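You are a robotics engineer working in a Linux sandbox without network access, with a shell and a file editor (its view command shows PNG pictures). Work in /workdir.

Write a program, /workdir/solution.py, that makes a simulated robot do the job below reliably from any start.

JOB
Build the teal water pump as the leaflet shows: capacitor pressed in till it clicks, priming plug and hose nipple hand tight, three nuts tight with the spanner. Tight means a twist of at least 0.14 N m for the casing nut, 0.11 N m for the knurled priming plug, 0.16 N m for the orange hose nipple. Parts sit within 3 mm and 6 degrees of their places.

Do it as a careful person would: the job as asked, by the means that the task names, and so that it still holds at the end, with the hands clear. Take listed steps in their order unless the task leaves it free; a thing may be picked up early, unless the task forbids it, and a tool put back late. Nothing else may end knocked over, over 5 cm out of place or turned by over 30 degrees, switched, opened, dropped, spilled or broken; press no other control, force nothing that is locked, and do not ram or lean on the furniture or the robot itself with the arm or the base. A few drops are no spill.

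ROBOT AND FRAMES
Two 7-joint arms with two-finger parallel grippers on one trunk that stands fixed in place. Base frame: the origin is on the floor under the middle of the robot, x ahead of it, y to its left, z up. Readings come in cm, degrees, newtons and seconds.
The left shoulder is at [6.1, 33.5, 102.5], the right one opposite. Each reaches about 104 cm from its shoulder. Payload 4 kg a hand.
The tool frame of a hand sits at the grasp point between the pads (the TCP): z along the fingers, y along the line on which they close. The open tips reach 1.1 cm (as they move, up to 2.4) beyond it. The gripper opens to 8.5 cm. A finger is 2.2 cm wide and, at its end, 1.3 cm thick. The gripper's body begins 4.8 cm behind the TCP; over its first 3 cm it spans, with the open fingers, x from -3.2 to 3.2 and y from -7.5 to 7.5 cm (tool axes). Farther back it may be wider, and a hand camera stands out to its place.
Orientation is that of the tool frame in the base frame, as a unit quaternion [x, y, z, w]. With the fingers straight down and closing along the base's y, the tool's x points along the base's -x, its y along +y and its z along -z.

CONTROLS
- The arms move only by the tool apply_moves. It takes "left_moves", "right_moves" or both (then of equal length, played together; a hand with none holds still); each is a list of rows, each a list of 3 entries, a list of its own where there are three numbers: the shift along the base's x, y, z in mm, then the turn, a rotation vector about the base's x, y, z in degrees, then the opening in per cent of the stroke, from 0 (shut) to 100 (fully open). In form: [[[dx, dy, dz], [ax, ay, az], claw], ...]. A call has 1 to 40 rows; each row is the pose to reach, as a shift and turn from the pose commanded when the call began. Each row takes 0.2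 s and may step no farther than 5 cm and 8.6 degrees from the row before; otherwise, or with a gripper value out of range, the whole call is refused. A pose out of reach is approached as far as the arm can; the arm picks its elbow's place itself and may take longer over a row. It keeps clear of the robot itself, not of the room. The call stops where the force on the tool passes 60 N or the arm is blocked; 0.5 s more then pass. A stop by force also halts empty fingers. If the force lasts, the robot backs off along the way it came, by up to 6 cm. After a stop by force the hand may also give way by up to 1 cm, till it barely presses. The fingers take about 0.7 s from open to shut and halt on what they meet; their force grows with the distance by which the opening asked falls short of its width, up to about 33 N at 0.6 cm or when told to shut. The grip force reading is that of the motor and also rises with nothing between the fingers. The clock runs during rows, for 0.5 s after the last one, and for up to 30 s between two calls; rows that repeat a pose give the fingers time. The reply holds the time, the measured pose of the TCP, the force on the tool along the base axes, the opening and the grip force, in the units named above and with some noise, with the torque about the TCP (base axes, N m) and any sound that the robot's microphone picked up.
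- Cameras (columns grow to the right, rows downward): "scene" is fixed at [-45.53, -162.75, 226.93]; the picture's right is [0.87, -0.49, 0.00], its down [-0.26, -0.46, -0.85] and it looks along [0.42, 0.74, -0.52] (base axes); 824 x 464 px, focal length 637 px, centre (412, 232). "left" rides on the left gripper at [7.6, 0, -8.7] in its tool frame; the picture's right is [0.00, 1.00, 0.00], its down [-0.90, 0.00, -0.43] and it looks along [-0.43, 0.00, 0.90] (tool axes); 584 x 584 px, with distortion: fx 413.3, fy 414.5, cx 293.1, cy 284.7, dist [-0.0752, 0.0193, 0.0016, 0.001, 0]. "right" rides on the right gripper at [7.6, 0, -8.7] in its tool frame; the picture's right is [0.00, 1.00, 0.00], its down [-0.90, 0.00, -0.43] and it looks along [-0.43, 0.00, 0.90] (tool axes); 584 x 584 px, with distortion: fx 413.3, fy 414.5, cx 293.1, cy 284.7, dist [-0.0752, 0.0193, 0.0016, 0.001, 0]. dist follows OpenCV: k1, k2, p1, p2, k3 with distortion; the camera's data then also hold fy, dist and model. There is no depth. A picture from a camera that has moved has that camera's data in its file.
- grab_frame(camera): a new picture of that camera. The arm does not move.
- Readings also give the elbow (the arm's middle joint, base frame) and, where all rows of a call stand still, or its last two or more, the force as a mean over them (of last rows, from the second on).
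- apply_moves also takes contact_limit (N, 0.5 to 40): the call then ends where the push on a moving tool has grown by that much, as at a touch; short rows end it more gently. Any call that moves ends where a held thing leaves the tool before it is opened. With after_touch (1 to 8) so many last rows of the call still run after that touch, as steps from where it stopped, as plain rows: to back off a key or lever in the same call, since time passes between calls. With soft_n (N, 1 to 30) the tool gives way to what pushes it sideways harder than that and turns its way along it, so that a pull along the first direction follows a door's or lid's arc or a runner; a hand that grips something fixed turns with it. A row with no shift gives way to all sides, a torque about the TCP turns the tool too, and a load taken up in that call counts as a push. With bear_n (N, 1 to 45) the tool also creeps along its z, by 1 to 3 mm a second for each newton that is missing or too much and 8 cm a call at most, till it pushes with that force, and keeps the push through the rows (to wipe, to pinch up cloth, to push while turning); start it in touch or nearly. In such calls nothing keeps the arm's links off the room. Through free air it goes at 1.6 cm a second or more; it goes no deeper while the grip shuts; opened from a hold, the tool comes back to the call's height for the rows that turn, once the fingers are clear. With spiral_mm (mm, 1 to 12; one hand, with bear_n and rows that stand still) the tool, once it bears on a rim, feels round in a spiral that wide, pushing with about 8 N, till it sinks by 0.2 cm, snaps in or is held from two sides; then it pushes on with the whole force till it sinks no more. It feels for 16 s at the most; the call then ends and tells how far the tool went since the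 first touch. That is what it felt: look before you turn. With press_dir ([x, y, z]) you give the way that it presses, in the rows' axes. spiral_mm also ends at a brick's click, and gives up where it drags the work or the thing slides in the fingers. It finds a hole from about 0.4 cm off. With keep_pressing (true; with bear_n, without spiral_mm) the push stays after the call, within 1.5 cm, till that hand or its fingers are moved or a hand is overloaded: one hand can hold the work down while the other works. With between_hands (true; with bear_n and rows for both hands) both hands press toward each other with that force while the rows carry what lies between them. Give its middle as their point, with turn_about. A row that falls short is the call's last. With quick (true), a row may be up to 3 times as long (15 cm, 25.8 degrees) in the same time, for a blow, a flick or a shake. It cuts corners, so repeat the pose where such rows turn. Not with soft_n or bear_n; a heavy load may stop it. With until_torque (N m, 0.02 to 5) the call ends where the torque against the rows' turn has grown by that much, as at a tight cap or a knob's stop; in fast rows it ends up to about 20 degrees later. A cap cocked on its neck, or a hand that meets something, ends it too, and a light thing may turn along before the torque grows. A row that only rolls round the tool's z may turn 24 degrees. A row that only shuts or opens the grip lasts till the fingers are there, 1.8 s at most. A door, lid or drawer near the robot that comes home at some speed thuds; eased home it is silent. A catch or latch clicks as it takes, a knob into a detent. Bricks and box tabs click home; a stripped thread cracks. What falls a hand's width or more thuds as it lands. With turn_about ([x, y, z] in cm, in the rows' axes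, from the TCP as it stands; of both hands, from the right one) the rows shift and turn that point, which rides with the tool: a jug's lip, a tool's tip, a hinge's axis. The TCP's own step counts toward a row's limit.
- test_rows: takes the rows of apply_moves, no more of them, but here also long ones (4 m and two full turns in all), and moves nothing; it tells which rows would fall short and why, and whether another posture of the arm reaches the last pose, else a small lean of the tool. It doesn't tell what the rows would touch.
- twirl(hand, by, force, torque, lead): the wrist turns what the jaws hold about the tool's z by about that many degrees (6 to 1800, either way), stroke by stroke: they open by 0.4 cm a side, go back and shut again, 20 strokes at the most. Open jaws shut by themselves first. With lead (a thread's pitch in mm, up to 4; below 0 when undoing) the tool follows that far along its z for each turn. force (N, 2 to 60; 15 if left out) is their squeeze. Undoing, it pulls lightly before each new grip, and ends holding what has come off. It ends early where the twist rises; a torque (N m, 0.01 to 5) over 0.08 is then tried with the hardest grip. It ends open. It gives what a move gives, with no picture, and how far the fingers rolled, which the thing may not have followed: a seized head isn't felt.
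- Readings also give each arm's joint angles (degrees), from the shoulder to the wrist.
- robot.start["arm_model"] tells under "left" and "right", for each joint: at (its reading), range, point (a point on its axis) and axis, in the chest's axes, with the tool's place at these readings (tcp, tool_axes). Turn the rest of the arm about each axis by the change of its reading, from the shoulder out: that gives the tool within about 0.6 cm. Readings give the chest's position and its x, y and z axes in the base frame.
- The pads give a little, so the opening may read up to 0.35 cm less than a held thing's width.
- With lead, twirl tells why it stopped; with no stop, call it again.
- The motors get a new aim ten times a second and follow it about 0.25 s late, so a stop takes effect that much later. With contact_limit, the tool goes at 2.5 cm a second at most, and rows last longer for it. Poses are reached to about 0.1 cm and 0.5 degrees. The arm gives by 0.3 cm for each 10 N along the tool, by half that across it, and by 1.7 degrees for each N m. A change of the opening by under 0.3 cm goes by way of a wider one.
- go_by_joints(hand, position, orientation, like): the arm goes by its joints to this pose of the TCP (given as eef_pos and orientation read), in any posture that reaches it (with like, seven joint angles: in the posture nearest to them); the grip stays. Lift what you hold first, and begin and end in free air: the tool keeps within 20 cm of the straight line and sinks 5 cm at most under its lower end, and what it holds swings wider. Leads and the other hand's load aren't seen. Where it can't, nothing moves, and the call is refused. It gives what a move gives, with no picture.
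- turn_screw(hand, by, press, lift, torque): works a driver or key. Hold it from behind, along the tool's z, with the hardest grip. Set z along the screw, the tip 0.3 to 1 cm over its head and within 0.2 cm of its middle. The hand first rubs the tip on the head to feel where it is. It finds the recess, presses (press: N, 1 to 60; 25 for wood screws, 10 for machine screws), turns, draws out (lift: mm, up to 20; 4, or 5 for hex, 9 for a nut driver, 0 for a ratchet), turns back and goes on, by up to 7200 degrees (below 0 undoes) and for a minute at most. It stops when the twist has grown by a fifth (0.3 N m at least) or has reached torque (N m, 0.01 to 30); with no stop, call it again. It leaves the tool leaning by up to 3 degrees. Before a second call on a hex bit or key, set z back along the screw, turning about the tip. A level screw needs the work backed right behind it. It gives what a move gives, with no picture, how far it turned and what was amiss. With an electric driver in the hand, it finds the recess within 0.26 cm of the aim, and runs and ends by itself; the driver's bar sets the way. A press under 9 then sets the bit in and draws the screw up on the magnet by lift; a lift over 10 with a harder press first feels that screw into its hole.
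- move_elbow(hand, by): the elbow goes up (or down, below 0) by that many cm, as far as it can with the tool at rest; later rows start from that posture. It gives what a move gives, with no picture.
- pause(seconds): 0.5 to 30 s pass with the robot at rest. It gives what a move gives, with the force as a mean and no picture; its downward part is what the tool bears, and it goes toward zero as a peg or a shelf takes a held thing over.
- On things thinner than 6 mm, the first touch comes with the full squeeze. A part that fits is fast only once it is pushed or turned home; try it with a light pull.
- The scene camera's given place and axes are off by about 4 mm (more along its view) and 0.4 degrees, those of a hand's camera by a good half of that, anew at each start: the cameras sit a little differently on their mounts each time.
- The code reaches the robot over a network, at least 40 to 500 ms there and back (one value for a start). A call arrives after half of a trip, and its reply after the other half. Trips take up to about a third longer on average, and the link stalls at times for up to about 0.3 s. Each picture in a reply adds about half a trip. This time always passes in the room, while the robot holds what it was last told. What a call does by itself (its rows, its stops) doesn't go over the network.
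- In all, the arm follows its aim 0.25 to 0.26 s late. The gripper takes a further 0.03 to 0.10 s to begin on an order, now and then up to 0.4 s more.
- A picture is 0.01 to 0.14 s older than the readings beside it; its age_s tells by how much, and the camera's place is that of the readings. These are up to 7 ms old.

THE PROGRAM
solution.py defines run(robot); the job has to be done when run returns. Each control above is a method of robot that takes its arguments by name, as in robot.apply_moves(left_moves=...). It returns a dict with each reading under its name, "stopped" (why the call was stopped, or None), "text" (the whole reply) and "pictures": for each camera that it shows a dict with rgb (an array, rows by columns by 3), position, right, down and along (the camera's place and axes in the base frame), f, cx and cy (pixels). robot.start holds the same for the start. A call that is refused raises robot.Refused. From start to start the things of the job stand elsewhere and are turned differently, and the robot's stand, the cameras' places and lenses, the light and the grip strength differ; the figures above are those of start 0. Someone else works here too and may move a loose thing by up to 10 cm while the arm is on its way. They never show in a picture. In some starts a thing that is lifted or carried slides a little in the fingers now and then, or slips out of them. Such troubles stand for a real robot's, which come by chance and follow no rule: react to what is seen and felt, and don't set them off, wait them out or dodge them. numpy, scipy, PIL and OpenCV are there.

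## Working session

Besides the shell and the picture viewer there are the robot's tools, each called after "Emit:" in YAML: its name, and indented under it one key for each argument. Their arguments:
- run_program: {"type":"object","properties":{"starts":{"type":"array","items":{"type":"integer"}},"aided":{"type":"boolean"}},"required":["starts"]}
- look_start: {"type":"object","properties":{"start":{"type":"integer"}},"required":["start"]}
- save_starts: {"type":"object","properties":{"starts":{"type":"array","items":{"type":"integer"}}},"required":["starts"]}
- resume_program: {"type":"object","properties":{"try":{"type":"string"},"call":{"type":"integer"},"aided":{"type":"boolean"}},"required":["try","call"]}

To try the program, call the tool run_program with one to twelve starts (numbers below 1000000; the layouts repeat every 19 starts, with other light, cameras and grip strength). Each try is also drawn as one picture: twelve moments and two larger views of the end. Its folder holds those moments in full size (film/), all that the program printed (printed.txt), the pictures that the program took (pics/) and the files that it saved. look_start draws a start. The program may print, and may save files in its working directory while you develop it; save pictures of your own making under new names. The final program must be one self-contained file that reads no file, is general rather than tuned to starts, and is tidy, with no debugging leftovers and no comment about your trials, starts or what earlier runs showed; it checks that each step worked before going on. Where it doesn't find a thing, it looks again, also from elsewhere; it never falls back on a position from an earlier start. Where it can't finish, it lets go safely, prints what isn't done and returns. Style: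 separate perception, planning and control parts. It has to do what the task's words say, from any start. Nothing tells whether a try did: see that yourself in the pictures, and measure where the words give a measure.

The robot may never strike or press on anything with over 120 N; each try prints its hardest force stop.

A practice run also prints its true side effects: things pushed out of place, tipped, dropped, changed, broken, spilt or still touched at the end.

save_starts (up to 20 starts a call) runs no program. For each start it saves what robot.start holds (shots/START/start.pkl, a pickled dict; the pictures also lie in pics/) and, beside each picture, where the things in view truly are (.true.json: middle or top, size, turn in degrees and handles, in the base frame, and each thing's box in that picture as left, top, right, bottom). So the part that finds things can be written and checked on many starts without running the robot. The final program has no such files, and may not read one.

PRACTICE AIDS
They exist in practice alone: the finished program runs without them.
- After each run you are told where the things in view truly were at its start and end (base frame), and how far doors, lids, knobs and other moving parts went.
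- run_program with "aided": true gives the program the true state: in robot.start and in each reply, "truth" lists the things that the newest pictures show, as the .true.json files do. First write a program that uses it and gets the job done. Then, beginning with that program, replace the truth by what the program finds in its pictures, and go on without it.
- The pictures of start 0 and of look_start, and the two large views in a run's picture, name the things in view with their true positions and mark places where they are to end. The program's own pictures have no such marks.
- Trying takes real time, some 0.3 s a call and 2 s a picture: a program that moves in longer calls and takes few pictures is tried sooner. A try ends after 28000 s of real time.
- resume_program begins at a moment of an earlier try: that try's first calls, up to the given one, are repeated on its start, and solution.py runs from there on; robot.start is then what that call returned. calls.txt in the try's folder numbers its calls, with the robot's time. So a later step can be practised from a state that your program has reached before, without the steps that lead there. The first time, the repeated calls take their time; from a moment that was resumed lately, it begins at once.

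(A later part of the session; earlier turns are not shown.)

Emit:
run_program:
  starts: [1,2,3,4,5,6]
  aided: true

```text
start 1: the program ran to its end; ended at 67 s after 25 calls; force stops 0; side effects: none; picture: runs/023_start1/film.png
truly, at the start (base frame, cm): teal pump housing middle [76.6, 29.7, 81.4], turned -90.0 degrees; pump rotor middle [72.4, 55.5, 82.3], turned -82.0 degrees; pump bearing middle [56.2, 42.8, 75.5], turned -87.0 degrees; end shield middle [71.0, 43.2, 75.3], turned -92.0 degrees; red gasket middle [55.8, 52.0, 76.1], turned -87.0 degrees; shaft seal middle [56.5, 36.8, 75.7], turned -87.0 degrees; brass impeller middle [56.8, 29.8, 75.7], turned -87.0 degrees; teal pump casing middle [83.2, 14.4, 77.1], turned -94.0 degrees; pump capacitor middle [71.5, 3.0, 78.7], turned -89.0 degrees; casing nut middle [62.6, 19.6, 75.5], turned -93.0 degrees; casing nut middle [62.4, 15.1, 75.5], turned -93.0 degrees; casing nut middle [62.1, 10.6, 75.5], turned -93.0 degrees; knurled priming plug middle [71.2, 16.7, 76.1], turned -89.0 degrees; orange hose nipple middle [71.3, 10.3, 77.2], turned -89.0 degrees; pump parts board middle [56.2, 42.0, 75.0], turned -87.0 degrees; left rim clip middle [56.8, -63.0, 74.8], turned to 110.0 degrees (shut 0.0, open 110.0)
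truly, at the end (base frame, cm): teal pump housing middle [76.6, 29.7, 81.4], turned -90.0 degrees; pump rotor middle [72.4, 55.5, 82.3], turned -82.0 degrees; end shield middle [71.0, 43.2, 75.3], turned -92.0 degrees; shaft seal middle [56.5, 36.8, 75.7], turned -87.0 degrees; brass impeller middle [56.8, 29.8, 75.7], turned -87.0 degrees; teal pump casing middle [83.2, 14.4, 77.1], turned -94.0 degrees; pump capacitor middle [71.5, 3.0, 78.7], turned -89.0 degrees; casing nut middle [62.6, 19.6, 75.5], turned -93.0 degrees; casing nut middle [62.4, 15.1, 75.5], turned -93.0 degrees; casing nut middle [62.1, 10.6, 75.5], turned -93.0 degrees; knurled priming plug middle [71.2, 16.7, 76.1], turned -89.0 degrees; orange hose nipple middle [71.3, 10.3, 77.2], turned -89.0 degrees; spanner middle [53.1, 8.3, 75.8], turned -80.0 degrees; spanner rest middle [53.1, 8.3, 74.8], turned -80.0 degrees; nut holder middle [62.4, 15.1, 74.7], turned -93.0 degrees; fittings holder middle [71.3, 9.5, 74.9], turned -89.0 degrees
truly, parts that move: left rim clip turns from 0 (shut) to 110 (open) degrees: 110 at the start, 110 to 110 on the way, 110 at the end
wall 1797846490.1339343
housing (78.11,29.66,74.08) y0.0 l0.0 s0.66 | (80.76,14.27,73.83) y136.0 l0.0 s0.15
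casing (82.29,15.16,74.14) y-4.4 l0.0 s0.72 | (83.73,10.47,73.42) y-124.1 l0.0 s0.08
end shield (70.13,43.25,74.12) y-1.9 l0.0 s0.80
gasket (55.93,52.00,76.05) y0.0 l0.0 s0.80
impeller (56.98,29.82,75.04) y1.4 l0.0 s0.52 | (56.43,42.62,74.96) y13.0 l0.0 s0.20
rotor (72.49,55.46,75.76) y-20.6 l0.0 s0.55 | (71.42,3.46,76.14) y-177.8 l0.0 s0.21
spanner (51.84,15.74,75.42) y-80.4 l0.0 s0.67 | (56.23,42.93,75.32) y-110.6 l0.0 s0.30
bearing (56.36,42.83,75.13) y0.0 l0.0 s0.76 | (56.51,36.81,74.90) y0.0 l0.0 s0.36
hose nipple (71.41,10.28,75.37) y0.0 l0.0 s0.76 | (72.09,1.42,75.37) y0.0 l0.0 s0.30
capacitor (71.62,2.92,75.80) y0.0 l0.0 s0.88 | (90.10,49.00,75.41) y0.0 l0.0 s0.30
shaft seal (56.61,36.82,75.02) y0.0 l0.0 s0.67 | (89.29,35.47,74.91) y0.0 l0.0 s0.21
priming plug (71.29,16.62,75.19) y0.0 l0.0 s0.76 | (62.30,15.04,74.70) y0.0 l0.0 s0.24
nut (62.27,10.56,75.34) y0.3 l0.0 s0.78 | (62.51,15.05,75.33) y-2.3 l0.0 s0.78 | (62.73,19.56,75.27) y-1.3 l0.0 s0.65 | (67.51,48.16,75.06) y21.5 l0.0 s0.34
wall 1797846645.4042082
CHECKPOINT survey call 25 t66.5 real 155
real 155 calls 25

start 2: the program ran to its end; ended at 55 s after 25 calls; force stops 0; side effects: none; picture: runs/023_start2/film.png
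truly, at the start (base frame, cm): teal pump housing middle [75.3, 30.2, 81.4], turned -87.0 degrees; pump rotor middle [84.1, 44.6, 82.3], turned -123.0 degrees; pump bearing middle [57.0, 45.9, 75.5], turned -89.0 degrees; end shield middle [70.7, 44.9, 75.3], turned -95.0 degrees; red gasket middle [56.9, 55.1, 76.1], turned -89.0 degrees; shaft seal middle [57.1, 39.9, 75.7], turned -89.0 degrees; brass impeller middle [57.2, 32.9, 75.7], turned -89.0 degrees; teal pump casing middle [80.8, 11.6, 77.1], turned -70.0 degrees; pump capacitor middle [67.7, 3.4, 78.7], turned -90.0 degrees; casing nut middle [61.5, 15.4, 75.5], turned -90.0 degrees; casing nut middle [61.5, 10.9, 75.5], turned -90.0 degrees; knurled priming plug middle [67.8, 17.1, 76.1], turned -90.0 degrees; orange hose nipple middle [67.8, 10.7, 77.2], turned -90.0 degrees; left rim clip middle [56.8, -63.0, 74.8], turned to 110.0 degrees (shut 0.0, open 110.0); pump parts board middle [57.0, 45.1, 75.0], turned -89.0 degrees; front guard middle [62.0, -72.0, 76.8], turned -90.0 degrees
truly, at the end (base frame, cm): teal pump housing middle [75.3, 30.2, 81.4], turned -87.0 degrees; end shield middle [70.7, 44.9, 75.3], turned -95.0 degrees; brass impeller middle [57.2, 32.9, 75.7], turned -89.0 degrees; teal pump casing middle [80.8, 11.6, 77.1], turned -70.0 degrees; pump capacitor middle [67.7, 3.4, 78.7], turned -90.0 degrees; casing nut middle [61.5, 15.4, 75.5], turned -90.0 degrees; casing nut middle [61.5, 10.9, 75.5], turned -90.0 degrees; casing nut middle [61.4, 6.4, 75.5], turned -90.0 degrees; knurled priming plug middle [67.8, 17.1, 76.1], turned -90.0 degrees; orange hose nipple middle [67.8, 10.7, 77.2], turned -90.0 degrees; spanner middle [54.6, 13.6, 75.8], turned -75.0 degrees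; spanner rest middle [54.6, 13.6, 74.8], turned -75.0 degrees; nut holder middle [61.5, 10.9, 74.7], turned -90.0 degrees; fittings holder middle [67.8, 9.9, 74.9], turned -90.0 degrees; red test lead middle [62.4, -5.2, 74.2]; yellow test lead middle [62.4, -13.2, 74.2]
truly, parts that move: left rim clip turns from 0 (shut) to 110 (open) degrees: 110 at the start, 110 to 110 on the way, 110 at the end
wall 1797846490.3396108
housing (76.71,30.20,74.06) y3.2 l0.0 s0.67 | (56.20,52.99,73.81) y92.0 l0.0 s0.15
casing (79.53,11.92,74.09) y19.6 l0.0 s0.71 | (69.28,29.80,74.18) y-143.8 l0.0 s0.07
end shield (69.69,44.92,74.01) y-4.6 l0.0 s0.82
gasket (56.85,55.07,75.99) y0.0 l0.0 s0.82
impeller (57.24,32.85,75.04) y0.0 l0.0 s0.54
rotor (84.23,44.55,75.44) y-49.3 l0.0 s0.56 | (67.78,3.88,76.27) y-173.2 l0.0 s0.14
spanner (52.63,20.90,75.47) y-75.5 l0.0 s0.69 | (57.02,45.68,75.26) y-112.6 l0.0 s0.28
bearing (57.02,45.87,75.05) y0.0 l0.0 s0.78 | (56.96,39.87,74.73) y0.0 l0.0 s0.35
hose nipple (67.76,10.66,74.98) y0.0 l0.0 s0.71 | (57.01,39.88,75.15) y0.0 l0.0 s0.16
capacitor (67.72,3.37,75.83) y0.0 l0.0 s0.82 | (89.36,50.51,76.56) y0.0 l0.0 s0.26
shaft seal (57.12,39.86,75.00) y0.0 l0.0 s0.66 | (86.64,44.37,75.30) y0.0 l0.0 s0.21
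priming plug (67.81,17.06,75.06) y0.0 l0.0 s0.75
nut (61.48,15.29,75.27) y0.2 l0.0 s0.77 | (61.47,6.30,75.25) y0.4 l0.0 s0.77 | (61.48,10.79,75.29) y-0.2 l0.0 s0.75 | (67.28,49.96,74.92) y-35.5 l0.0 s0.30
wall 1797846640.8159156
CHECKPOINT survey call 25 t55.2 real 151
real 151 calls 25

start 3: the program ran to its end; ended at 53 s after 25 calls; force stops 0; side effects: none; picture: runs/023_start3/film.png
truly, at the start (base frame, cm): teal pump housing middle [77.5, 31.2, 81.4], turned -91.0 degrees; pump rotor middle [73.8, 56.0, 82.3], turned -83.0 degrees; pump bearing middle [57.4, 41.5, 75.5], turned -93.0 degrees; end shield middle [71.8, 44.7, 75.3], turned -90.0 degrees; red gasket middle [57.9, 50.7, 76.1], turned -93.0 degrees; shaft seal middle [57.1, 35.5, 75.7], turned -93.0 degrees; brass impeller middle [56.7, 28.6, 75.7], turned -93.0 degrees; teal pump casing middle [81.0, 8.3, 77.1], turned -77.0 degrees; pump capacitor middle [69.0, 2.6, 78.7], turned -86.0 degrees; casing nut middle [60.8, 13.8, 75.5], turned -90.0 degrees; casing nut middle [60.8, 9.3, 75.5], turned -90.0 degrees; casing nut middle [60.8, 4.8, 75.5], turned -90.0 degrees; knurled priming plug middle [68.1, 16.2, 76.1], turned -86.0 degrees; orange hose nipple middle [68.5, 9.8, 77.2], turned -86.0 degrees; pump parts board middle [57.4, 40.7, 75.0], turned -93.0 degrees; spanner middle [52.4, 12.4, 75.8], turned -95.0 degrees
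truly, at the end (base frame, cm): teal pump housing middle [77.5, 31.2, 81.4], turned -91.0 degrees; pump rotor middle [73.8, 56.0, 82.3], turned -83.0 degrees; end shield middle [71.8, 44.7, 75.3], turned -90.0 degrees; red gasket middle [57.9, 50.7, 76.1], turned -93.0 degrees; shaft seal middle [57.1, 35.5, 75.7], turned -93.0 degrees; brass impeller middle [56.7, 28.6, 75.7], turned -93.0 degrees; teal pump casing middle [81.0, 8.3, 77.1], turned -77.0 degrees; pump capacitor middle [69.0, 2.6, 78.7], turned -86.0 degrees; casing nut middle [60.8, 13.8, 75.5], turned -90.0 degrees; casing nut middle [60.8, 9.3, 75.5], turned -90.0 degrees; casing nut middle [60.8, 4.8, 75.5], turned -90.0 degrees; knurled priming plug middle [68.1, 16.2, 76.1], turned -86.0 degrees; orange hose nipple middle [68.5, 9.8, 77.2], turned -86.0 degrees; spanner middle [52.4, 12.4, 75.8], turned -95.0 degrees; spanner rest middle [52.4, 12.4, 74.8], turned -95.0 degrees; nut holder middle [60.8, 9.3, 74.7], turned -90.0 degrees
wall 1797846490.1190844
housing (78.98,31.15,74.08) y-1.1 l0.0 s0.64 | (78.73,9.09,73.86) y89.9 l0.0 s0.13
casing (79.89,8.77,74.07) y12.5 l0.0 s0.70 | (71.23,31.11,73.73) y48.6 l0.0 s0.07
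end shield (70.84,44.69,74.03) y0.0 l0.0 s0.80 | (56.66,28.54,74.13) y8.3 l0.0 s0.08
gasket (57.94,50.69,76.03) y0.0 l0.0 s0.78
impeller (56.70,28.52,75.05) y-4.1 l0.0 s0.52 | (80.15,3.32,74.66) y24.2 l0.0 s0.08
rotor (73.89,56.01,75.63) y-0.9 l0.0 s0.59 | (68.96,3.00,75.91) y169.1 l0.0 s0.14
spanner (53.17,20.00,75.44) y-96.2 l0.0 s0.69 | (57.60,41.60,75.24) y-117.4 l0.0 s0.31
bearing (57.44,41.51,75.07) y0.0 l0.0 s0.77 | (57.10,35.69,75.18) y0.0 l0.0 s0.34
hose nipple (68.52,9.82,74.91) y0.0 l0.0 s0.67 | (56.87,36.00,74.40) y0.0 l0.0 s0.34
capacitor (69.02,2.51,75.74) y0.0 l0.0 s0.82 | (89.85,24.69,75.77) y0.0 l0.0 s0.17
shaft seal (57.08,35.51,74.96) y0.0 l0.0 s0.65 | (54.01,54.51,75.32) y0.0 l0.0 s0.20
priming plug (68.11,16.22,74.98) y0.0 l0.0 s0.75
nut (60.79,9.31,75.15) y0.6 l0.0 s0.75 | (60.82,13.82,75.22) y0.0 l0.0 s0.75 | (60.77,4.81,75.17) y-1.9 l0.0 s0.73 | (68.03,49.53,74.97) y29.7 l0.0 s0.34
wall 1797846631.9807513
CHECKPOINT survey call 25 t52.9 real 142
real 142 calls 25

start 4: the program ran to its end; ended at 55 s after 25 calls; force stops 0; side effects: none; picture: runs/023_start4/film.png
truly, at the start (base frame, cm): teal pump housing middle [81.0, 30.3, 81.4], turned -84.0 degrees; pump rotor middle [70.9, 56.6, 82.3], turned -71.0 degrees; pump bearing middle [58.6, 40.6, 75.5], turned -88.0 degrees; end shield middle [71.8, 44.7, 75.3], turned -90.0 degrees; red gasket middle [58.4, 49.8, 76.1], turned -88.0 degrees; shaft seal middle [58.8, 34.6, 75.7], turned -88.0 degrees; brass impeller middle [59.0, 27.6, 75.7], turned -88.0 degrees; teal pump casing middle [80.7, 7.4, 77.1], turned -77.0 degrees; pump capacitor middle [67.2, 7.0, 78.7], turned -93.0 degrees; casing nut middle [61.5, 17.2, 75.5], turned -90.0 degrees; knurled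 priming plug middle [67.8, 20.7, 76.1], turned -93.0 degrees; orange hose nipple middle [67.5, 14.3, 77.2], turned -93.0 degrees; pump parts board middle [58.6, 39.8, 75.0], turned -88.0 degrees; left rim clip middle [56.8, -63.0, 74.8], turned to 110.0 degrees (shut 0.0, open 110.0); rotor rest middle [70.9, 56.6, 75.3], turned -71.0 degrees; front guard middle [62.0, -72.0, 76.8], turned -90.0 degrees
truly, at the end (base frame, cm): teal pump housing middle [81.0, 30.3, 81.4], turned -84.0 degrees; pump rotor middle [70.9, 56.6, 82.3], turned -71.0 degrees; end shield middle [71.8, 44.7, 75.3], turned -90.0 degrees; shaft seal middle [58.8, 34.6, 75.7], turned -88.0 degrees; brass impeller middle [59.0, 27.6, 75.7], turned -88.0 degrees; teal pump casing middle [80.7, 7.4, 77.1], turned -77.0 degrees; pump capacitor middle [67.2, 7.0, 78.7], turned -93.0 degrees; casing nut middle [61.5, 17.2, 75.5], turned -90.0 degrees; casing nut middle [61.5, 12.7, 75.5], turned -90.0 degrees; casing nut middle [61.5, 8.2, 75.5], turned -90.0 degrees; knurled priming plug middle [67.8, 20.7, 76.1], turned -93.0 degrees; orange hose nipple middle [67.5, 14.3, 77.2], turned -93.0 degrees; spanner middle [55.4, 8.9, 75.8], turned -95.0 degrees; spanner rest middle [55.4, 8.9, 74.8], turned -95.0 degrees; nut holder middle [61.5, 12.7, 74.7], turned -90.0 degrees; fittings holder middle [67.5, 13.5, 74.9], turned -93.0 degrees
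truly, parts that move: left rim clip turns from 0 (shut) to 110 (open) degrees: 110 at the start, 110 to 110 on the way, 110 at the end
wall 1797846490.2949636
housing (82.38,30.40,74.05) y5.7 l0.0 s0.69 | (78.05,8.37,74.34) y19.0 l0.0 s0.14
casing (79.41,7.87,74.12) y12.9 l0.0 s0.70 | (74.95,29.64,74.16) y-4.6 l0.0 s0.07
end shield (70.71,44.69,74.03) y0.0 l0.0 s0.81 | (67.91,20.47,73.89) y-1.2 l0.0 s0.11
gasket (58.28,49.78,76.03) y0.0 l0.0 s0.81
impeller (58.88,27.58,75.09) y0.4 l0.0 s0.54 | (58.55,40.38,74.85) y-28.3 l0.0 s0.20
rotor (70.81,56.63,75.60) y22.8 l0.0 s0.54 | (66.98,7.09,75.15) y-6.1 l0.0 s0.24
spanner (56.10,16.41,75.50) y-96.2 l0.0 s0.68 | (54.78,1.37,75.44) y85.7 l0.0 s0.44
bearing (58.53,40.59,75.09) y0.0 l0.0 s0.78 | (58.65,34.59,75.12) y0.0 l0.0 s0.34
hose nipple (67.45,14.27,74.99) y0.0 l0.0 s0.70 | (53.97,52.35,75.02) y0.0 l0.0 s0.16
capacitor (67.12,6.98,75.83) y0.0 l0.0 s0.85 | (89.20,45.41,76.29) y0.0 l0.0 s0.29
shaft seal (58.70,34.57,75.02) y0.0 l0.0 s0.67 | (53.77,-3.72,75.34) y0.0 l0.0 s0.22
priming plug (67.76,20.66,75.05) y0.0 l0.0 s0.71 | (80.99,2.80,75.19) y0.0 l0.0 s0.29
nut (61.42,8.17,75.29) y-0.2 l0.0 s0.74 | (61.42,12.67,75.30) y0.4 l0.0 s0.74 | (61.42,17.16,75.31) y-0.0 l0.0 s0.72 | (76.28,44.67,74.99) y8.6 l0.0 s0.32
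wall 1797846646.583455
CHECKPOINT survey call 25 t54.4 real 156
real 156 calls 25

start 5: the program ran to its end; ended at 62 s after 25 calls; force stops 0; side effects: none; picture: runs/023_start5/film.png
truly, at the start (base frame, cm): teal pump housing middle [75.6, 30.1, 81.4], turned -86.0 degrees; pump rotor middle [82.8, 52.4, 82.3], turned -98.0 degrees; pump bearing middle [58.5, 42.2, 75.5], turned -90.0 degrees; end shield middle [71.8, 44.7, 75.3], turned -90.0 degrees; red gasket middle [58.5, 51.4, 76.1], turned -90.0 degrees; shaft seal middle [58.5, 36.2, 75.7], turned -90.0 degrees; brass impeller middle [58.5, 29.2, 75.7], turned -90.0 degrees; teal pump casing middle [82.4, 14.0, 77.1], turned -81.0 degrees; pump capacitor middle [69.3, 4.0, 78.7], turned -83.0 degrees; casing nut middle [60.2, 10.2, 75.5], turned -85.0 degrees; casing nut middle [60.6, 5.7, 75.5], turned -85.0 degrees; knurled priming plug middle [67.7, 17.6, 76.1], turned -83.0 degrees; orange hose nipple middle [68.5, 11.2, 77.2], turned -83.0 degrees; pump parts board middle [58.5, 41.4, 75.0], turned -90.0 degrees; spanner middle [52.3, 15.2, 75.8], turned -99.0 degrees; spanner rest middle [52.3, 15.2, 74.8], turned -99.0 degrees
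truly, at the end (base frame, cm): teal pump housing middle [75.6, 30.1, 81.4], turned -86.0 degrees; shaft seal middle [58.5, 36.2, 75.7], turned -90.0 degrees; brass impeller middle [58.5, 29.2, 75.7], turned -90.0 degrees; teal pump casing middle [82.4, 14.0, 77.1], turned -81.0 degrees; pump capacitor middle [69.3, 4.0, 78.7], turned -83.0 degrees; casing nut middle [59.8, 14.7, 75.5], turned -85.0 degrees; casing nut middle [60.2, 10.2, 75.5], turned -85.0 degrees; casing nut middle [60.6, 5.7, 75.5], turned -85.0 degrees; knurled priming plug middle [67.7, 17.6, 76.1], turned -83.0 degrees; orange hose nipple middle [68.5, 11.2, 77.2], turned -83.0 degrees; spanner middle [52.3, 15.2, 75.8], turned -99.0 degrees; spanner rest middle [52.3, 15.2, 74.8], turned -99.0 degrees; nut holder middle [60.2, 10.2, 74.7], turned -85.0 degrees; fittings holder middle [68.6, 10.4, 74.9], turned -83.0 degrees; red test lead middle [62.4, -5.2, 74.2]; pump parts board middle [58.5, 41.4, 75.0], turned -90.0 degrees
wall 1797846509.0467288
housing (77.01,30.10,74.05) y3.5 l0.0 s0.70 | (79.70,13.89,74.44) y145.6 l0.0 s0.14
casing (81.28,14.52,74.06) y8.9 l0.0 s0.74 | (69.53,29.66,74.19) y29.1 l0.0 s0.08
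end shield (70.78,44.67,73.97) y0.1 l0.0 s0.80 | (67.91,17.35,73.81) y-23.6 l0.0 s0.09
gasket (58.45,51.36,75.98) y0.0 l0.0 s0.81 | (59.19,29.16,75.85) y0.0 l0.0 s0.13
impeller (58.45,29.14,75.03) y-2.0 l0.0 s0.50 | (58.51,41.97,74.82) y19.8 l0.0 s0.16
rotor (82.84,52.39,75.44) y-7.5 l0.0 s0.63 | (69.24,4.43,76.06) y0.6 l0.0 s0.17
spanner (53.47,22.64,75.44) y-99.6 l0.0 s0.61 | (58.44,41.98,75.26) y-66.5 l0.0 s0.30
bearing (58.44,42.15,75.03) y0.0 l0.0 s0.75 | (58.32,36.30,74.85) y0.0 l0.0 s0.34
hose nipple (68.45,11.21,74.95) y0.0 l0.0 s0.74 | (84.02,50.01,75.04) y0.0 l0.0 s0.20
capacitor (69.29,3.98,75.84) y0.0 l0.0 s0.85 | (88.94,46.83,76.30) y0.0 l0.0 s0.30
shaft seal (58.43,36.14,74.96) y0.0 l0.0 s0.65 | (90.74,57.43,74.75) y0.0 l0.0 s0.26
priming plug (67.73,17.56,75.04) y0.0 l0.0 s0.75 | (60.16,10.52,74.58) y0.0 l0.0 s0.20
nut (59.76,14.61,75.28) y4.5 l0.0 s0.72 | (60.18,10.13,75.28) y6.0 l0.0 s0.70 | (60.59,5.66,75.28) y5.0 l0.0 s0.68 | (67.98,49.50,74.90) y4.7 l0.0 s0.32
wall 1797846654.1253064
CHECKPOINT survey call 25 t61.1 real 145
real 145 calls 25

start 6: the program ran to its end; ended at 57 s after 25 calls; force stops 0; side effects: none; picture: runs/023_start6/film.png
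truly, at the start (base frame, cm): teal pump housing middle [74.5, 31.2, 81.4], turned -88.0 degrees; pump rotor middle [83.6, 49.0, 82.3], turned -63.0 degrees; pump bearing middle [57.4, 44.7, 75.5], turned -89.0 degrees; end shield middle [71.8, 44.7, 75.3], turned -90.0 degrees; red gasket middle [57.1, 53.9, 76.1], turned -89.0 degrees; shaft seal middle [57.5, 38.7, 75.7], turned -89.0 degrees; brass impeller middle [57.7, 31.7, 75.7], turned -89.0 degrees; teal pump casing middle [80.7, 9.4, 77.1], turned -87.0 degrees; pump capacitor middle [68.9, 2.3, 78.7], turned -93.0 degrees; casing nut middle [62.4, 23.0, 75.5], turned -95.0 degrees; casing nut middle [62.0, 18.5, 75.5], turned -95.0 degrees; casing nut middle [61.6, 14.0, 75.5], turned -95.0 degrees; knurled priming plug middle [69.7, 15.9, 76.1], turned -93.0 degrees; orange hose nipple middle [69.3, 9.5, 77.2], turned -93.0 degrees; pump parts board middle [57.4, 43.9, 75.0], turned -89.0 degrees; left rim clip middle [56.8, -63.0, 74.8], turned to 110.0 degrees (shut 0.0, open 110.0)
truly, at the end (base frame, cm): teal pump housing middle [74.5, 31.2, 81.4], turned -88.0 degrees; end shield middle [71.8, 44.7, 75.3], turned -90.0 degrees; shaft seal middle [57.5, 38.7, 75.7], turned -89.0 degrees; brass impeller middle [57.7, 31.7, 75.7], turned -89.0 degrees; teal pump casing middle [80.7, 9.4, 77.1], turned -87.0 degrees; pump capacitor middle [68.9, 2.3, 78.7], turned -93.0 degrees; casing nut middle [62.4, 23.0, 75.5], turned -95.0 degrees; casing nut middle [62.0, 18.5, 75.5], turned -95.0 degrees; casing nut middle [61.6, 14.0, 75.5], turned -95.0 degrees; knurled priming plug middle [69.7, 15.9, 76.1], turned -93.0 degrees; orange hose nipple middle [69.3, 9.5, 77.2], turned -93.0 degrees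; spanner middle [53.7, 17.2, 75.8], turned -92.0 degrees; spanner rest middle [53.7, 17.2, 74.8], turned -92.0 degrees; nut holder middle [62.0, 18.5, 74.7], turned -95.0 degrees; fittings holder middle [69.3, 8.7, 74.9], turned -93.0 degrees; red test lead middle [62.4, -5.2, 74.2]
truly, parts that move: left rim clip turns from 0 (shut) to 110 (open) degrees: 110 at the start, 110 to 110 on the way, 110 at the end
wall 1797846511.1509087
housing (76.00,31.21,74.03) y2.1 l0.0 s0.70 | (77.16,9.79,73.96) y-4.0 l0.0 s0.17
casing (79.67,10.13,74.01) y3.3 l0.0 s0.76 | (81.70,5.54,73.84) y132.6 l0.0 s0.08
end shield (70.82,44.68,73.99) y0.1 l0.0 s0.79
gasket (57.15,53.82,76.01) y0.0 l0.0 s0.79
impeller (57.70,31.61,74.83) y-4.0 l0.0 s0.49 | (57.44,44.41,74.83) y13.0 l0.0 s0.21
rotor (83.66,48.98,75.40) y39.3 l0.0 s0.57 | (69.01,2.54,75.51) y14.2 l0.0 s0.18
spanner (53.98,24.76,75.44) y-92.7 l0.0 s0.62 | (57.24,44.50,75.25) y-112.3 l0.0 s0.30
bearing (57.38,44.63,75.01) y0.0 l0.0 s0.73 | (57.39,38.72,74.58) y0.0 l0.0 s0.39
hose nipple (69.29,9.53,74.92) y0.0 l0.0 s0.71 | (53.03,56.24,74.46) y0.0 l0.0 s0.19
capacitor (68.89,2.20,75.74) y0.0 l0.0 s0.81 | (88.97,41.70,75.50) y0.0 l0.0 s0.14
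shaft seal (57.53,38.63,74.96) y0.0 l0.0 s0.65 | (67.97,40.04,74.57) y0.0 l0.0 s0.25
priming plug (69.65,15.92,75.02) y0.0 l0.0 s0.76 | (61.57,14.31,74.46) y0.0 l0.0 s0.26
nut (61.60,14.01,75.24) y-4.4 l0.0 s0.77 | (61.99,18.48,75.24) y-5.2 l0.0 s0.75 | (62.39,22.96,75.23) y-4.3 l0.0 s0.72 | (68.03,39.81,74.90) y24.4 l0.0 s0.40
wall 1797846651.9000642
CHECKPOINT survey call 25 t56.6 real 141
real 141 calls 25
```

```bash
cd /workdir; grep -h wall runs/02[3-8]*/log.txt
```

```text
wall 1797846490.1339343
wall 1797846645.4042082
wall 1797846490.3396108
wall 1797846640.8159156
wall 1797846490.1190844
wall 1797846631.9807513
wall 1797846490.2949636
wall 1797846646.583455
wall 1797846509.0467288
wall 1797846654.1253064
wall 1797846511.1509087
wall 1797846651.9000642
```

```bash
cd /workdir; for r in 008 010 012 013 016 017 018; do echo "=== $r"; sed -n '/^def body/,$p' runs/${r}_start0/solution.py | cut -c1-260; done
```

```text
=== 008
def body(robot):
    job=restore(robot,'/workdir/runs/006_start0/ck_survey.pkl'); a=job.arm; B=74.03
    DEV['truth']=['capacitor','rotor']
    H=drag(job,73.5,30.5,0)
    checkpoint(job,'drag')
    held,h2=pick(job,CAPACITOR,0)
    T=H@frame(CUP+UP*0.4)
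    a.travel(raised(T,1.5)@inverse(held),93); H=pump(job,HOUSING.outline); inhand(job,CAPACITOR,held)
    T=H@frame(CUP+UP*0.3); a.settle(T@inverse(held))
    lower(job,3.0,6); say(fmt(inverse(H)@a.pose@held))
    for k in range(3):
        lower(job,0.6,6,0.05); say(fmt(inverse(H)@a.pose@held))
        if 'click' in a.heard: break
    a.grip(4.6); a.move(a.aim@frame((0,0,-7))); pump(job,HOUSING.outline)
    checkpoint(job,'cap')
    held,h2=pick(job,ROTOR,20,clear=95,lift=6)
    H=job.where['housing']; T=H@frame(UP*11.5)
    a.travel(T@inverse(held),103); H=pump(job,HOUSING.outline); inhand(job,ROTOR,held)
    checkpoint(job,'rotor_over')
    a.settle(H@frame(UP*10)@inverse(held))
    lower(job,4.5,6,0.2); say(fmt(inverse(H)@a.pose@held))
    if not a.stopped: lower(job,4.5,6); say(fmt(inverse(H)@a.pose@held))
    a.look()
=== 010
def body(robot):
    job=restore(robot,'/workdir/runs/009_start0/ck_rotor.pkl'); a=job.arm; B=74.03
    DEV['truth']=['bearing','shield','gasket','seal']
    held,h2=pick(job,BEARING,0,clear=95)
    H,h2=over(job,BEARING,held,17.5,RIM)
    a.move(H@frame(UP*17.5)@inverse(h2)); a.settle(H@frame(UP*16.7)@inverse(h2))
    down(job,H,h2,3,4)
    a.grip(4.0); a.step(UP*8); v=overview(job); H=pump(job,RIM,v); seat(job,BEARING,H,11.2,v)
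    checkpoint(job,'bearing')
    held,h2=pick(job,SHIELD,yaw_of,clear=96,lift=4)
    H,h2=over(job,SHIELD,held,17.2,RIM)
    a.move(H@frame(UP*17.2)@inverse(h2));a.settle(H@frame(UP*16.6)@inverse(h2))
    down(job,H,h2,3.5,4)
    a.grip(5.0); a.step(UP*7);  v=overview(job); H=pump(job,STUDS,v); seat(job,SHIELD,H,10.5,v)
    checkpoint(job,'shield')
    held,h2=pick(job,GASKET,90,clear=96,lift=3,off=(-4.07,0,0))
    checkpoint(job,'gasket_up')
=== 012
def body(robot):
    job=restore(robot,'/workdir/runs/010_start0/ck_shield.pkl'); a=job.arm; B=74.03
    DEV['truth']=['gasket','seal','impeller']
    held,h2=pick(job,GASKET,90,clear=96,lift=3,off=(-4.0,0,0))
    H=job.where['housing']; T=lambda z: H@frame(UP*z)@inverse(h2)
    a.travel(T(17.2),96); v=a.look(); H=pump(job,TOP,v)
    P=a.pose@h2; Q,s=refine([v],GASKET.outline,P,(.3,.3,.1,2,2,0),pull=0.01); say(rel(inverse(P)@Q),s); h2=inverse(a.pose)@Q
    a.move(T(14),pace=1.0); a.settle(T(13.7)); v=a.look(); H=pump(job,TOP,v)
    down(job,H,h2,2.0); a.look()
    a.grip(1.6); a.look(); a.step(UP*7); v=overview(job); H=pump(job,TOP,v); seat(job,GASKET,H,12.4,v)
    checkpoint(job,'gasket')
    held,h2=pick(job,SEAL,0,clear=96,lift=4)
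    H,h2=over(job,SEAL,held,17.2,TOP)
    a.move(H@frame(UP*17.2)@inverse(h2));a.settle(H@frame(UP*16.6)@inverse(h2)); a.look()
    down(job,H,h2,4)
    a.grip(3.4); a.step(UP*7);  v=overview(job); H=pump(job,TOP,v); seat(job,SEAL,H,13.4,v); shaft(job,H,v)
    a.move(view_pose(H[:3,3]+UP*16.4,14)); a.look()
    checkpoint(job,'seal')
    P=job.where['impeller']
    a.travel(view_pose(P[:3,3]+UP,14),96); a.look()
    a.move(view_pose(P[:3,3]+UP,16,0,-10)); a.look()
=== 013
def body(robot):
    job=restore(robot,'/workdir/runs/012_start0/ck_seal.pkl'); a=job.arm; B=74.03
    DEV['truth']=['rotor','impeller','casing']
    H=job.where['housing']
    for dy in (3.2,-3.2):
        a.move(view_pose(H[:3,3]+(0,dy,16.4),14)); v=a.look(); shaft(job,H,v)
    P=job.where['impeller']; P=upright(P[:3,3],-6)
    def yw(P): return wrap(yaw_of(P),60)-6.5
    held,h2=pick(job,IMPELLER,yw,clear=96,lift=4)
    P=a.pose@h2; h2=inverse(a.pose)@turned(P,wrap(yaw_of(P),60)-yaw_of(P),P[:3,3])
    H,h2=over(job,IMPELLER,h2,17.2,TOP,yaw=3)
    T=lambda z,y=3: H@upright(UP*z,y)@inverse(h2)
    a.move(T(17.2));a.settle(T(16.6)); a.look()
    checkpoint(job,'imp_over')
    down(job,H,h2,2.5)
    a.grip(6.5); a.step(UP*5);  v=overview(job); H=pump(job,TOP,v); seat(job,IMPELLER,H,14.8,v)
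    checkpoint(job,'impeller')
    held,h2=pick(job,CASING,yaw_of,clear=97,lift=4)
    checkpoint(job,'casing_up')
    H=job.where['housing']; T=lambda z: H@frame(UP*z)@inverse(h2)
    a.travel(shifted(T(17.5),(-9,0,0)),98); v=a.look(); H=pump(job,TOP,v)
    P=a.pose@h2; Q,s=refine([v],CASING.outline,P,(.3,.3,.1,2,2,3),pull=0.01); say(rel(inverse(P)@Q),s); h2=inverse(a.pose)@Q
    a.move(T(17.2));a.settle(T(15.3)); a.look()
    down(job,H,h2,3.5)
    a.grip(4.5); a.step(UP*4); a.move(view_pose(H[:3,3]+UP*16,20)); v=a.look(); H=pump(job,STUDS,v); seat(job,CASING,H,12.6,v)
    checkpoint(job,'casing')
=== 016
def body(robot):
    job=restore(robot,'/workdir/runs/013_start0/ck_impeller.pkl'); a=job.arm; B=74.03
    DEV['truth']=['housing','casing']
    H=job.where['housing']; G=Grip(3.68,3.9,28,0.95,2.3); gp=lambda H:G.pose(place(H,CUP*[1,1,0]),yaw_of(H)-3)
    T=upright((70,36.5,H[2,3]),-60); c0=place(H,CUP*[1,1,0]); c1=place(T,CUP*[1,1,0]); W=[]
    for s in list(np.arange(1,31)/30)+[1,1]:
        y=yaw_of(H)+(yaw_of(T)-yaw_of(H))*(1-(1-s)**1.5); c=c0+s*(c1-c0)
        W.append((G.pose(c,-3+y*0.6),0))
    a.travel(gp(H)@frame((0,0,-7)),96,[gp(H)]+[w[0] for w in W[::4]]); a.grip(5.5); a.look()
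    a.move(gp(H),pace=1.5); a.grip(0); a.look()
    a.follow(W); a.look(); a.grip(5.5); a.move(a.aim@frame((0,0,-7))); job.where['housing']=T
    a.travel(view_pose(T[:3,3]+UP*13,20,-30),96); v=a.look()
    H,s=refine([v],TOP,T,(1.5,1.5,0,0,0,12)); say(fmt(H),s); job.where['housing']=H; H=pump(job,TOP,v)
    checkpoint(job,'drag2')
    held,h2=pick(job,CASING,lambda P:yaw_of(P)+15,clear=97,lift=4)
    H=job.where['housing']; T=lambda z: H@frame(UP*z)@inverse(h2)
    a.travel(shifted(T(17.5),polar(-9,-45)),98); v=a.look(); H=pump(job,TOP,v)
    P=a.pose@h2; Q,s=refine([v],CASING.outline,P,(.3,.3,.1,2,2,3),pull=0.01); say(rel(inverse(P)@Q),s); h2=inverse(a.pose)@Q
    a.move(T(17.2));a.settle(T(15.3),0.06)
    lower(job,3.5,10); say('   ',fmt(inverse(H)@a.pose@h2))
    a.grip(4.5); a.step(UP*4); a.move(view_pose(H[:3,3]+UP*16,20,-30)); v=a.look(); H=pump(job,FULL,v)
    checkpoint(job,'casing')
    N=job.nuts[0]; say(fmt(N))
    yw=lambda P: wrap(yaw_of(P),60)
    G=GRIPS['nut']; gp=lambda P: G.pose(P[:3,3]+polar(0.6,yw(P)),yw(P))
    a.travel(raised(gp(N),3),98); a.grip(2.3); N=spot(job,NUT,N); a.move(raised(gp(N),1)); a.settle(gp(N),0.06); a.look(); a.grip(0)
    held=inverse(a.pose)@N; a.step(UP*3,pace=1); held,h2=inhand(job,NUT,held,(.2,.2,.1,0,0,0))
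    job.h2=h2; say(rel(h2))
    checkpoint(job,'nut_up')
=== 017
def body(robot):
    job=restore(robot,'/workdir/runs/016_start0/ck_nut_up.pkl'); a=job.arm; B=74.03
    DEV['truth']=['nut']; DEV['pauses']=True
    H=job.where['housing']; h2=job.h2; ang=120; out=yaw_of(H)+ang
    def T(z,y):
        axes=hand_axes(y); return frame(stud(H,ang,z)-axes@h2[:3,3],axes)
    a.travel(shifted(T(19.5,out),polar(-1.5,out)),99); v=a.look(); H=pump(job,FULL,v)
    a.move(T(17,out+30)); v=a.look()
    S,s=refine([v],ring(0.3,STUD_TOP)+rod(0.4,13.6,14.7),frame(stud(H,ang)),(.2,.2,0,0,0,0)); say('stud',S[:3,3]-stud(H,ang),s)
    a.settle(T(15.1,out+30),0.03); a.look()
    lower(job,1.0,3,0.05); say(fmt(inverse(H)@a.pose@h2)); a.look()
    checkpoint(job,'nut_on')
    c=place(a.pose,h2[:3,3]); P0=a.aim
    a.follow(arc(P0,c,0,-60,8,0)+arc(P0,c,-60,-60,2,0),bear_n=4); say(fmt(inverse(H)@a.pose@h2)); a.look()
    a.step(UP*0.25,pace=0.05,hold=3); say('pull',a.force); a.look(); a.step(-UP*0.25,pace=0.1,hold=3)
    for k in range(4):
        P0=turned(a.aim,60,c)
        a.follow([(a.aim,1.9)]+arc(P0,c,-60,0,8,1.9)+[(P0,1.9),(P0,0)]); a.look()
        a.follow(arc(P0,c,0,-60,8,0)+arc(P0,c,-60,-60,2,0),bear_n=4); say(fmt(inverse(H)@a.pose@h2))
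    a.look()
=== 018
def body(robot):
    job=restore(robot,'/workdir/runs/017_start0/ck_nut_on.pkl'); a=job.arm; B=74.03
    DEV['truth']=['casing nut']; DEV['pauses']=True
    H=job.where['housing']; h2=job.h2
    c=place(a.pose,h2[:3,3]); P0=raised(a.aim,-0.05)
    def cycle(P,rep1,rep2,sh=0.9,op=1.9):
        E=turned(P,-60,c)
        return arc(P,c,0,-60,3,sh)+[(E,sh)]*rep1+[(E,op)]+arc(P,c,-60,0,3,op)+[(P,op)]*rep2+[(P,sh)]
    n=0
    for rep1,rep2 in ((1,1),(1,0),(0,0),(1,1),(1,1),(1,1)):
        W=[]
        for k in range(4): W+=cycle(raised(P0,-0.0208*n),rep1,rep2); n+=1
        a.follow(W,quick=True); a.look()
    checkpoint(job,'nut24')
    for k in range(14):
        P=raised(P0,-min(0.0208*n,0.62)); n+=1; E=turned(P,-60,c)
        a.follow(arc(P,c,0,-60,8,0.9),until_torque=0.06,turn_about=[float(v) for v in (0,0,0)]); st=a.stopped
        say('twist',round(twist(a,c),3),st); 
        if st: break
        a.follow([(E,1.9)]+arc(P,c,-60,0,3,1.9)+[(P,1.9),(P,0.9)],quick=True)
    a.look(); a.grip(0)
    for k in range(8):
        a.follow(arc(a.aim,c,0,-4,2,0)); a.wait(1.0); say('twist',round(twist(a,c),3),yaw_of(a.pose))
    a.look()
```

```bash
cd /workdir; for r in 008 010 012 013 016; do echo "=== $r"; grep -v '^#\|^   T' runs/${r}_start0/log.txt | cut -c1-150; done; grep -h 'snap' runs/008*/log.txt | cut -c1-400; grep -h 'until_torque' runs/018*/log.txt | cut -c1-260 | head -20
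```

```text
=== 008
  pump (76.08,29.87,74.06) y0.5 l0.0 0.62
  pump (73.70,30.25,74.06) y-0.2 l0.0 0.6
CHECKPOINT drag call 37 t68.1 real 15
  spot capacitor (68.50,6.20,75.79) y0.0 l0.0 0.63
  inhand capacitor d [-0.1  -0.19 -0.01] [-2.3  1.1  0. ] 0.51 prior score [0.44] w 3.01
  pump (73.69,30.26,74.06) y-0.2 l0.0 0.53
  inhand capacitor d [ 0.14 -0.16  0.1 ] [-2.  -1.5  0. ] 0.56 prior score [0.34] w 3.01
  lowered 2.57 of 3.00 F[ 0.3  0.4 -1.7] stopped in row 25 (left hand): the force
(-7.62,-0.03,4.27) y0.1 l0.0
  lowered 0.00 of 0.60 F[0.  0.1 1.6] stopped in row 9 (left hand): the force 
(-7.62,-0.03,4.27) y0.1 l0.0
  lowered 0.00 of 0.60 F[0.6 0.1 0.4] stopped in row 7 (left hand): the force 
(-7.62,-0.03,4.27) y0.1 l0.0
  lowered 0.00 of 0.60 F[ 0.5 -0.4  0.4] stopped in row 10 (left hand): the force
(-7.62,-0.03,4.27) y0.1 l0.0
  pump (73.68,30.26,74.06) y-0.3 l0.0 0.55
CHECKPOINT cap call 70 t114.8 real 54
  spot rotor (80.16,56.45,75.42) y-9.3 l0.0 0.47
  inhand rotor d [ 0.21  0.09 -0.  ] [ 0.6 -1.2  0.9] 0.25 prior score [0.1] w 1.16
  pump (73.68,30.27,74.06) y-0.1 l0.0 0.47
  inhand rotor d [ 0.19  0.09 -0.04] [ 0.6 -1.   0.7] 0.22 prior score [0.08] w 1.16
CHECKPOINT rotor_over call 90 t141.3 real 80
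  lowered 4.54 of 4.50 F[-0.7  0.3 -6.5] 
(-0.17,-0.04,5.47) y-0.2 l0.0
  lowered 2.69 of 4.50 F[-0.2  1.4 -3.9] stopped in row 28 (left hand): the force
(-0.03,0.01,2.78) y-0.1 l0.3
real 98 calls 96
=== 010
  spot bearing (57.48,42.95,75.14) y0.0 l0.0 0.69
  inhand bearing d [-0.08 -0.02 -0.04] [ 0.2 -1.   0. ] 0.45 prior score [0.36] w 3.16
  pump (73.74,30.29,74.06) y-0.3 l0.0 0.61
  inhand bearing p[-0.05 -0.04 -0.03] r[-0.1 -0.9  0. ] 0.51
  lowered 3.00 of 3.00 F[-0.1  0.2 -1. ] 
    (0.01,-0.01,13.74) y0.2 l0.2
  lowered 2.50 of 4.00 F[ 0.5 -0.2  1.2] stopped in row 27 (left hand): the force
    (-0.02,-0.03,11.24) y0.2 l0.2
  lowered 0.00 of 0.80 F[-3.1  0.1 11.1] 
    (0.09,-0.01,11.24) y0.1 l0.4
  pump (73.73,30.32,74.06) y-0.2 l0.0 0.68
  seat bearing (-0.00,-0.01,10.87) y-0.0 l0.3 0.61
CHECKPOINT bearing call 134 t216.6 real 47
  spot end shield (73.08,43.68,74.01) y2.8 l0.0 0.77
  inhand end shield d [ 0.02 -0.01  0.05] [ 0.2 -0.2 -0.1] 0.61 prior score [0.53] w 4.21
  pump (73.73,30.29,74.06) y-0.4 l0.0 0.46
  inhand end shield p[ 0.01 -0.02  0.07] r[-0.1 -0.1  0.2] 0.58
  lowered 3.53 of 3.50 F[ 0.5  0.6 -3.2] 
    (-0.03,0.08,13.11) y-0.1 l0.3
  lowered 2.30 of 4.00 F[ 1.2 -0.3 -1.2] stopped in row 24 (left hand): the force
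    (0.03,0.03,10.81) y0.1 l0.2
  lowered 0.01 of 0.80 F[-0.1  0.1 -2. ] stopped in row 14 (left hand): the force
    (0.01,0.03,10.80) y0.1 l0.2
  pump (73.76,30.16,74.06) y1.1 l0.0 0.46
  seat end shield (-0.00,0.18,10.77) y-1.9 l0.6 0.76
CHECKPOINT shield call 168 t275.1 real 100
  spot gasket (58.32,52.16,76.03) y0.0 l0.0 0.81
  inhand gasket d [0.06 0.03 0.04] [ 0.5  2.1 -0. ] 0.14 prior score [0.09] w 0.0
CHECKPOINT gasket_up call 181 t291.9 real 113
real 113 calls 181
=== 012
  spot gasket (58.32,52.16,76.03) y0.0 l0.0 0.8
  inhand gasket d [0.02 0.   0.01] [-0.  -0.1 -0. ] 0.71 prior score [0.63] w 1.02
  pump (73.72,30.38,74.06) y-0.5 l0.0 0.45
p[-0.01  0.03 -0.01] r[-0.6 -0.1  0. ] 0.6618096425071848
  pump (73.79,30.38,74.06) y-0.1 l0.0 0.44
  lowered 0.01 of 2.00 F[-1.2  0.2  0.9] stopped in row 7 (left hand): the force 
    (0.13,0.03,13.95) y-0.2 l1.0
  lowered 0.07 of 0.80 F[-3.7  0.3 10. ] 
    (0.21,0.03,13.95) y-0.2 l1.9
  pump (73.75,30.29,74.06) y-0.5 l0.0 0.64
  seat gasket (-0.08,0.01,12.34) y0.0 l2.0 0.69
CHECKPOINT gasket call 208 t328.3 real 58
  spot shaft seal (56.89,36.96,75.06) y0.0 l0.0 0.59
  inhand shaft seal d [-0.08  0.04 -0.07] [ 0.1  0.5 -0. ] 0.55 prior score [0.42] w 2.4
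  pump (73.75,30.29,74.06) y-0.4 l0.0 0.69
  inhand shaft seal p[-0.04  0.02 -0.02] r[-0.1  0.3  0. ] 0.47
  lowered 3.25 of 4.00 F[-0.3  0.1  0.2] stopped in row 33 (left hand): the force
    (-0.02,0.01,13.38) y-0.0 l0.1
  lowered 0.00 of 0.80 F[-4.7 -1.  10.2] 
    (-0.01,0.01,13.38) y-0.0 l0.1
  pump (73.73,30.27,74.06) y-0.4 l0.0 0.71
  seat shaft seal (-0.04,0.02,13.21) y-0.0 l0.5 0.89
  shaft (-0.02,-0.04,3.00) y-19.1 l0.0 0.63
CHECKPOINT seal call 243 t377.7 real 109
real 117 calls 251
=== 013
  shaft (0.00,0.02,3.00) y6.6 l0.0 0.76
  shaft (-0.01,0.04,3.00) y5.3 l0.0 0.78
  spot impeller (56.16,29.99,75.08) y-7.6 l0.0 0.43
  inhand impeller d [0.12 0.04 0.15] [0.4 0.8 1.2] 0.48 prior score [0.28] w 5.87
  pump (73.77,30.29,74.06) y-0.4 l0.0 0.64
  inhand impeller p[ 0.02 -0.05 -0.04] r[ 0.   0.1 -0.1] 0.53
CHECKPOINT imp_over call 276 t413.3 real 111
  lowered 1.64 of 2.50 F[-0.4 -0.4  0.5] stopped in row 19 (left hand): the force
    (0.05,0.06,14.94) y2.9 l0.2
  lowered 0.00 of 0.80 F[-2.7 -1.8  8.5] 
    (0.13,0.03,14.94) y2.9 l0.4
  pump (73.74,30.31,74.06) y-0.5 l0.0 0.53
  seat impeller (-0.02,0.07,14.59) y0.6 l0.3 0.54
CHECKPOINT impeller call 285 t430.2 real 129
  spot casing (79.63,15.72,74.06) y-10.6 l0.0 0.69
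  inhand casing d [ 0.01  0.01 -0.  ] [-0.4 -0.2  0. ] 0.58 prior score [0.53] w 3.58
CHECKPOINT casing_up call 298 t445.9 real 141
  pump (73.75,30.28,74.06) y-0.4 l0.0 0.5
p[0.01 0.   0.02] r[0.  0.  0.2] 0.5688451021961154
  lowered 2.78 of 3.50 F[-0.3 -0.3 -3.7] stopped in row 28 (left hand): the force
    (-0.08,0.06,12.58) y0.4 l0.4
  lowered 0.01 of 0.80 F[ 1.7 -0.1  4.5] 
    (-0.06,0.04,12.57) y0.4 l0.5
  pump (73.73,29.88,74.06) y3.6 l0.0 0.36
  seat casing (-0.04,0.37,12.57) y-3.4 l1.3 0.6
CHECKPOINT casing call 316 t478.2 real 188
real 188 calls 316
=== 016
(71.72,36.52,74.06) y-47.9 l0.0 0.5036966174661787
  pump (71.72,36.51,74.06) y-47.9 l0.0 0.51
CHECKPOINT drag2 call 304 t459.1 real 67
  spot casing (79.64,15.73,74.06) y-10.7 l0.0 0.69
  inhand casing d [-0.02  0.05 -0.04] [-0.  0.  0.] 0.59 prior score [0.44] w 3.47
  pump (71.71,36.51,74.06) y-47.8 l0.0 0.48
p[ 0.01 -0.03 -0.01] r[-0.  -0.3  0. ] 0.5946314360289813
  lowered 2.68 of 3.50 F[ 0.8  0.4 -4.4] stopped in row 30 (left hand): the force
    (-0.01,0.09,12.55) y-0.1 l0.1
  pump (71.78,36.55,74.06) y-47.9 l0.0 0.55
CHECKPOINT casing call 332 t506.0 real 126
(61.52,15.26,75.24) y8.4 l0.0
  spot nut (61.55,15.25,75.24) y8.8 l0.0 0.73
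  inhand nut d [-0.06  0.01  0.02] [0.  0.  0.1] 0.62 prior score [0.33] w 1.27
p[-0.71 -0.01  2.52] r[-1.799e+02  1.000e-01 -2.000e-01]
CHECKPOINT nut_up call 348 t526.8 real 146
real 146 calls 348
#63 apply [25] [-0.0,-0.0,-30.0] r0.0 c0 {'contact_limit': 6} t104.3 -> [65.46,30.29,84.02] y-0.1 l24.7 F[0.3,0.4,-1.7] T[-0.01,-0.05,-0.03] w3.01 g32.6 q3,4=6,101 heard: snap | stopped in row 25 (left hand): the force on the tool changed by as much as was asked; the commanded pose now lies on the row's line,as far along as the tool got
#382 apply [8] [6.3,-2.5,-0.2] r60.0 c11 {'until_torque': 0.06,'turn_about': [0.0,0.0,0.0]} t628.7 R181 -> [73.96,42.29,90.47] y41.9 l0.3 F[-0.9,0.2,3.2] T[0.01,0.0,-0.01] w1.28 g17.2 q3,4=12,30 e37 
#384 apply [8] [6.3,-2.5,-0.2] r60.0 c11 {'until_torque': 0.06,'turn_about': [0.0,0.0,0.0]} t633.4 R194 -> [73.97,42.3,90.34] y42.1 l0.3 F[0.4,0.3,-0.9] T[0.07,-0.03,0.01] w1.27 g17.0 q3,4=40,31 e33 
#386 apply [8] [6.3,-2.5,-0.2] r60.0 c11 {'until_torque': 0.06,'turn_about': [0.0,0.0,0.0]} t639.5 R208 -> [73.96,42.27,90.25] y42.2 l0.3 F[-1.8,-1.2,0.4] T[0.01,-0.01,-0.03] w1.27 g16.4 q3,4=40,30 e33 
#388 apply [8] [6.3,-2.5,-0.2] r60.0 c11 {'until_torque': 0.06,'turn_about': [0.0,0.0,0.0]} t645.2 R222 -> [73.9,42.24,90.4] y42.1 l0.3 F[-2.0,-1.5,1.7] T[-0.08,0.01,0.0] w1.27 g17.3 q3,4=44,31 e32 
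#390 apply [8] [6.3,-2.5,-0.2] r60.0 c11 {'until_torque': 0.06,'turn_about': [0.0,0.0,0.0]} t650.2 R235 -> [73.98,42.35,90.32] y41.9 l0.1 F[1.1,0.9,2.0] T[0.03,-0.02,-0.01] w1.27 g17.5 q3,4=46,31 e32 
#392 apply [8] [6.3,-2.5,-0.2] r60.0 c11 {'until_torque': 0.06,'turn_about': [0.0,0.0,0.0]} t655.2 R248 -> [73.92,42.27,90.36] y41.9 l0.2 F[-0.9,-1.5,3.3] T[0.03,0.04,-0.02] w1.27 g17.1 q3,4=47,30 e32 
#394 apply [8] [6.3,-2.5,-0.2] r60.0 c11 {'until_torque': 0.06,'turn_about': [0.0,0.0,0.0]} t660.0 R259 -> [73.93,42.26,90.36] y42.1 l0.1 F[-0.1,-1.3,3.0] T[0.03,0.04,0.02] w1.27 g16.8 q3,4=50,31 e32 
#396 apply [8] [6.3,-2.5,0.0] r60.0 c11 {'until_torque': 0.06,'turn_about': [0.0,0.0,0.0]} t665.7 R272 -> [73.96,42.33,90.16] y42.2 l0.2 F[0.3,1.7,0.0] T[0.08,0.0,-0.01] w1.27 g17.7 q3,4=53,31 e31 
#398 apply [8] [6.3,-2.5,0.0] r60.0 c11 {'until_torque': 0.06,'turn_about': [0.0,0.0,0.0]} t670.3 R283 -> [73.96,42.28,90.45] y42.5 l0.4 F[1.8,1.0,3.3] T[0.04,-0.02,0.03] w1.27 g17.2 q3,4=52,31 e32 
#400 apply [8] [6.3,-2.5,0.0] r60.0 c11 {'until_torque': 0.06,'turn_about': [0.0,0.0,0.0]} t675.9 R294 -> [73.91,42.27,90.37] y41.9 l0.1 F[0.4,0.4,2.8] T[0.03,0.0,-0.02] w1.27 g16.8 q3,4=56,31 e31 
#402 apply [8] [6.3,-2.5,0.0] r60.0 c11 {'until_torque': 0.06,'turn_about': [0.0,0.0,0.0]} t680.7 R306 -> [73.89,42.25,90.21] y42.2 l0.5 F[-5.1,-1.8,1.4] T[-0.05,0.12,0.02] w1.27 g17.3 q3,4=58,30 e31 
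#404 apply [8] [6.3,-2.5,0.0] r60.0 c11 {'until_torque': 0.06,'turn_about': [0.0,0.0,0.0]} t685.9 R318 -> [73.89,42.25,90.3] y41.8 l0.1 F[-1.7,-1.8,0.2] T[0.0,0.02,0.02] w1.27 g16.8 q3,4=58,31 e31 
#406 apply [8] [6.3,-2.5,0.0] r60.0 c11 {'until_torque': 0.06,'turn_about': [0.0,0.0,0.0]} t690.0 R326 -> [73.56,42.51,90.29] y80.0 l0.4 F[2.3,-1.0,0.0] T[-0.01,0.02,0.06] w1.34 g17.0 q3,4=64,33 e30 stopped in row 4 (left hand): the torque grew by the amount a
```

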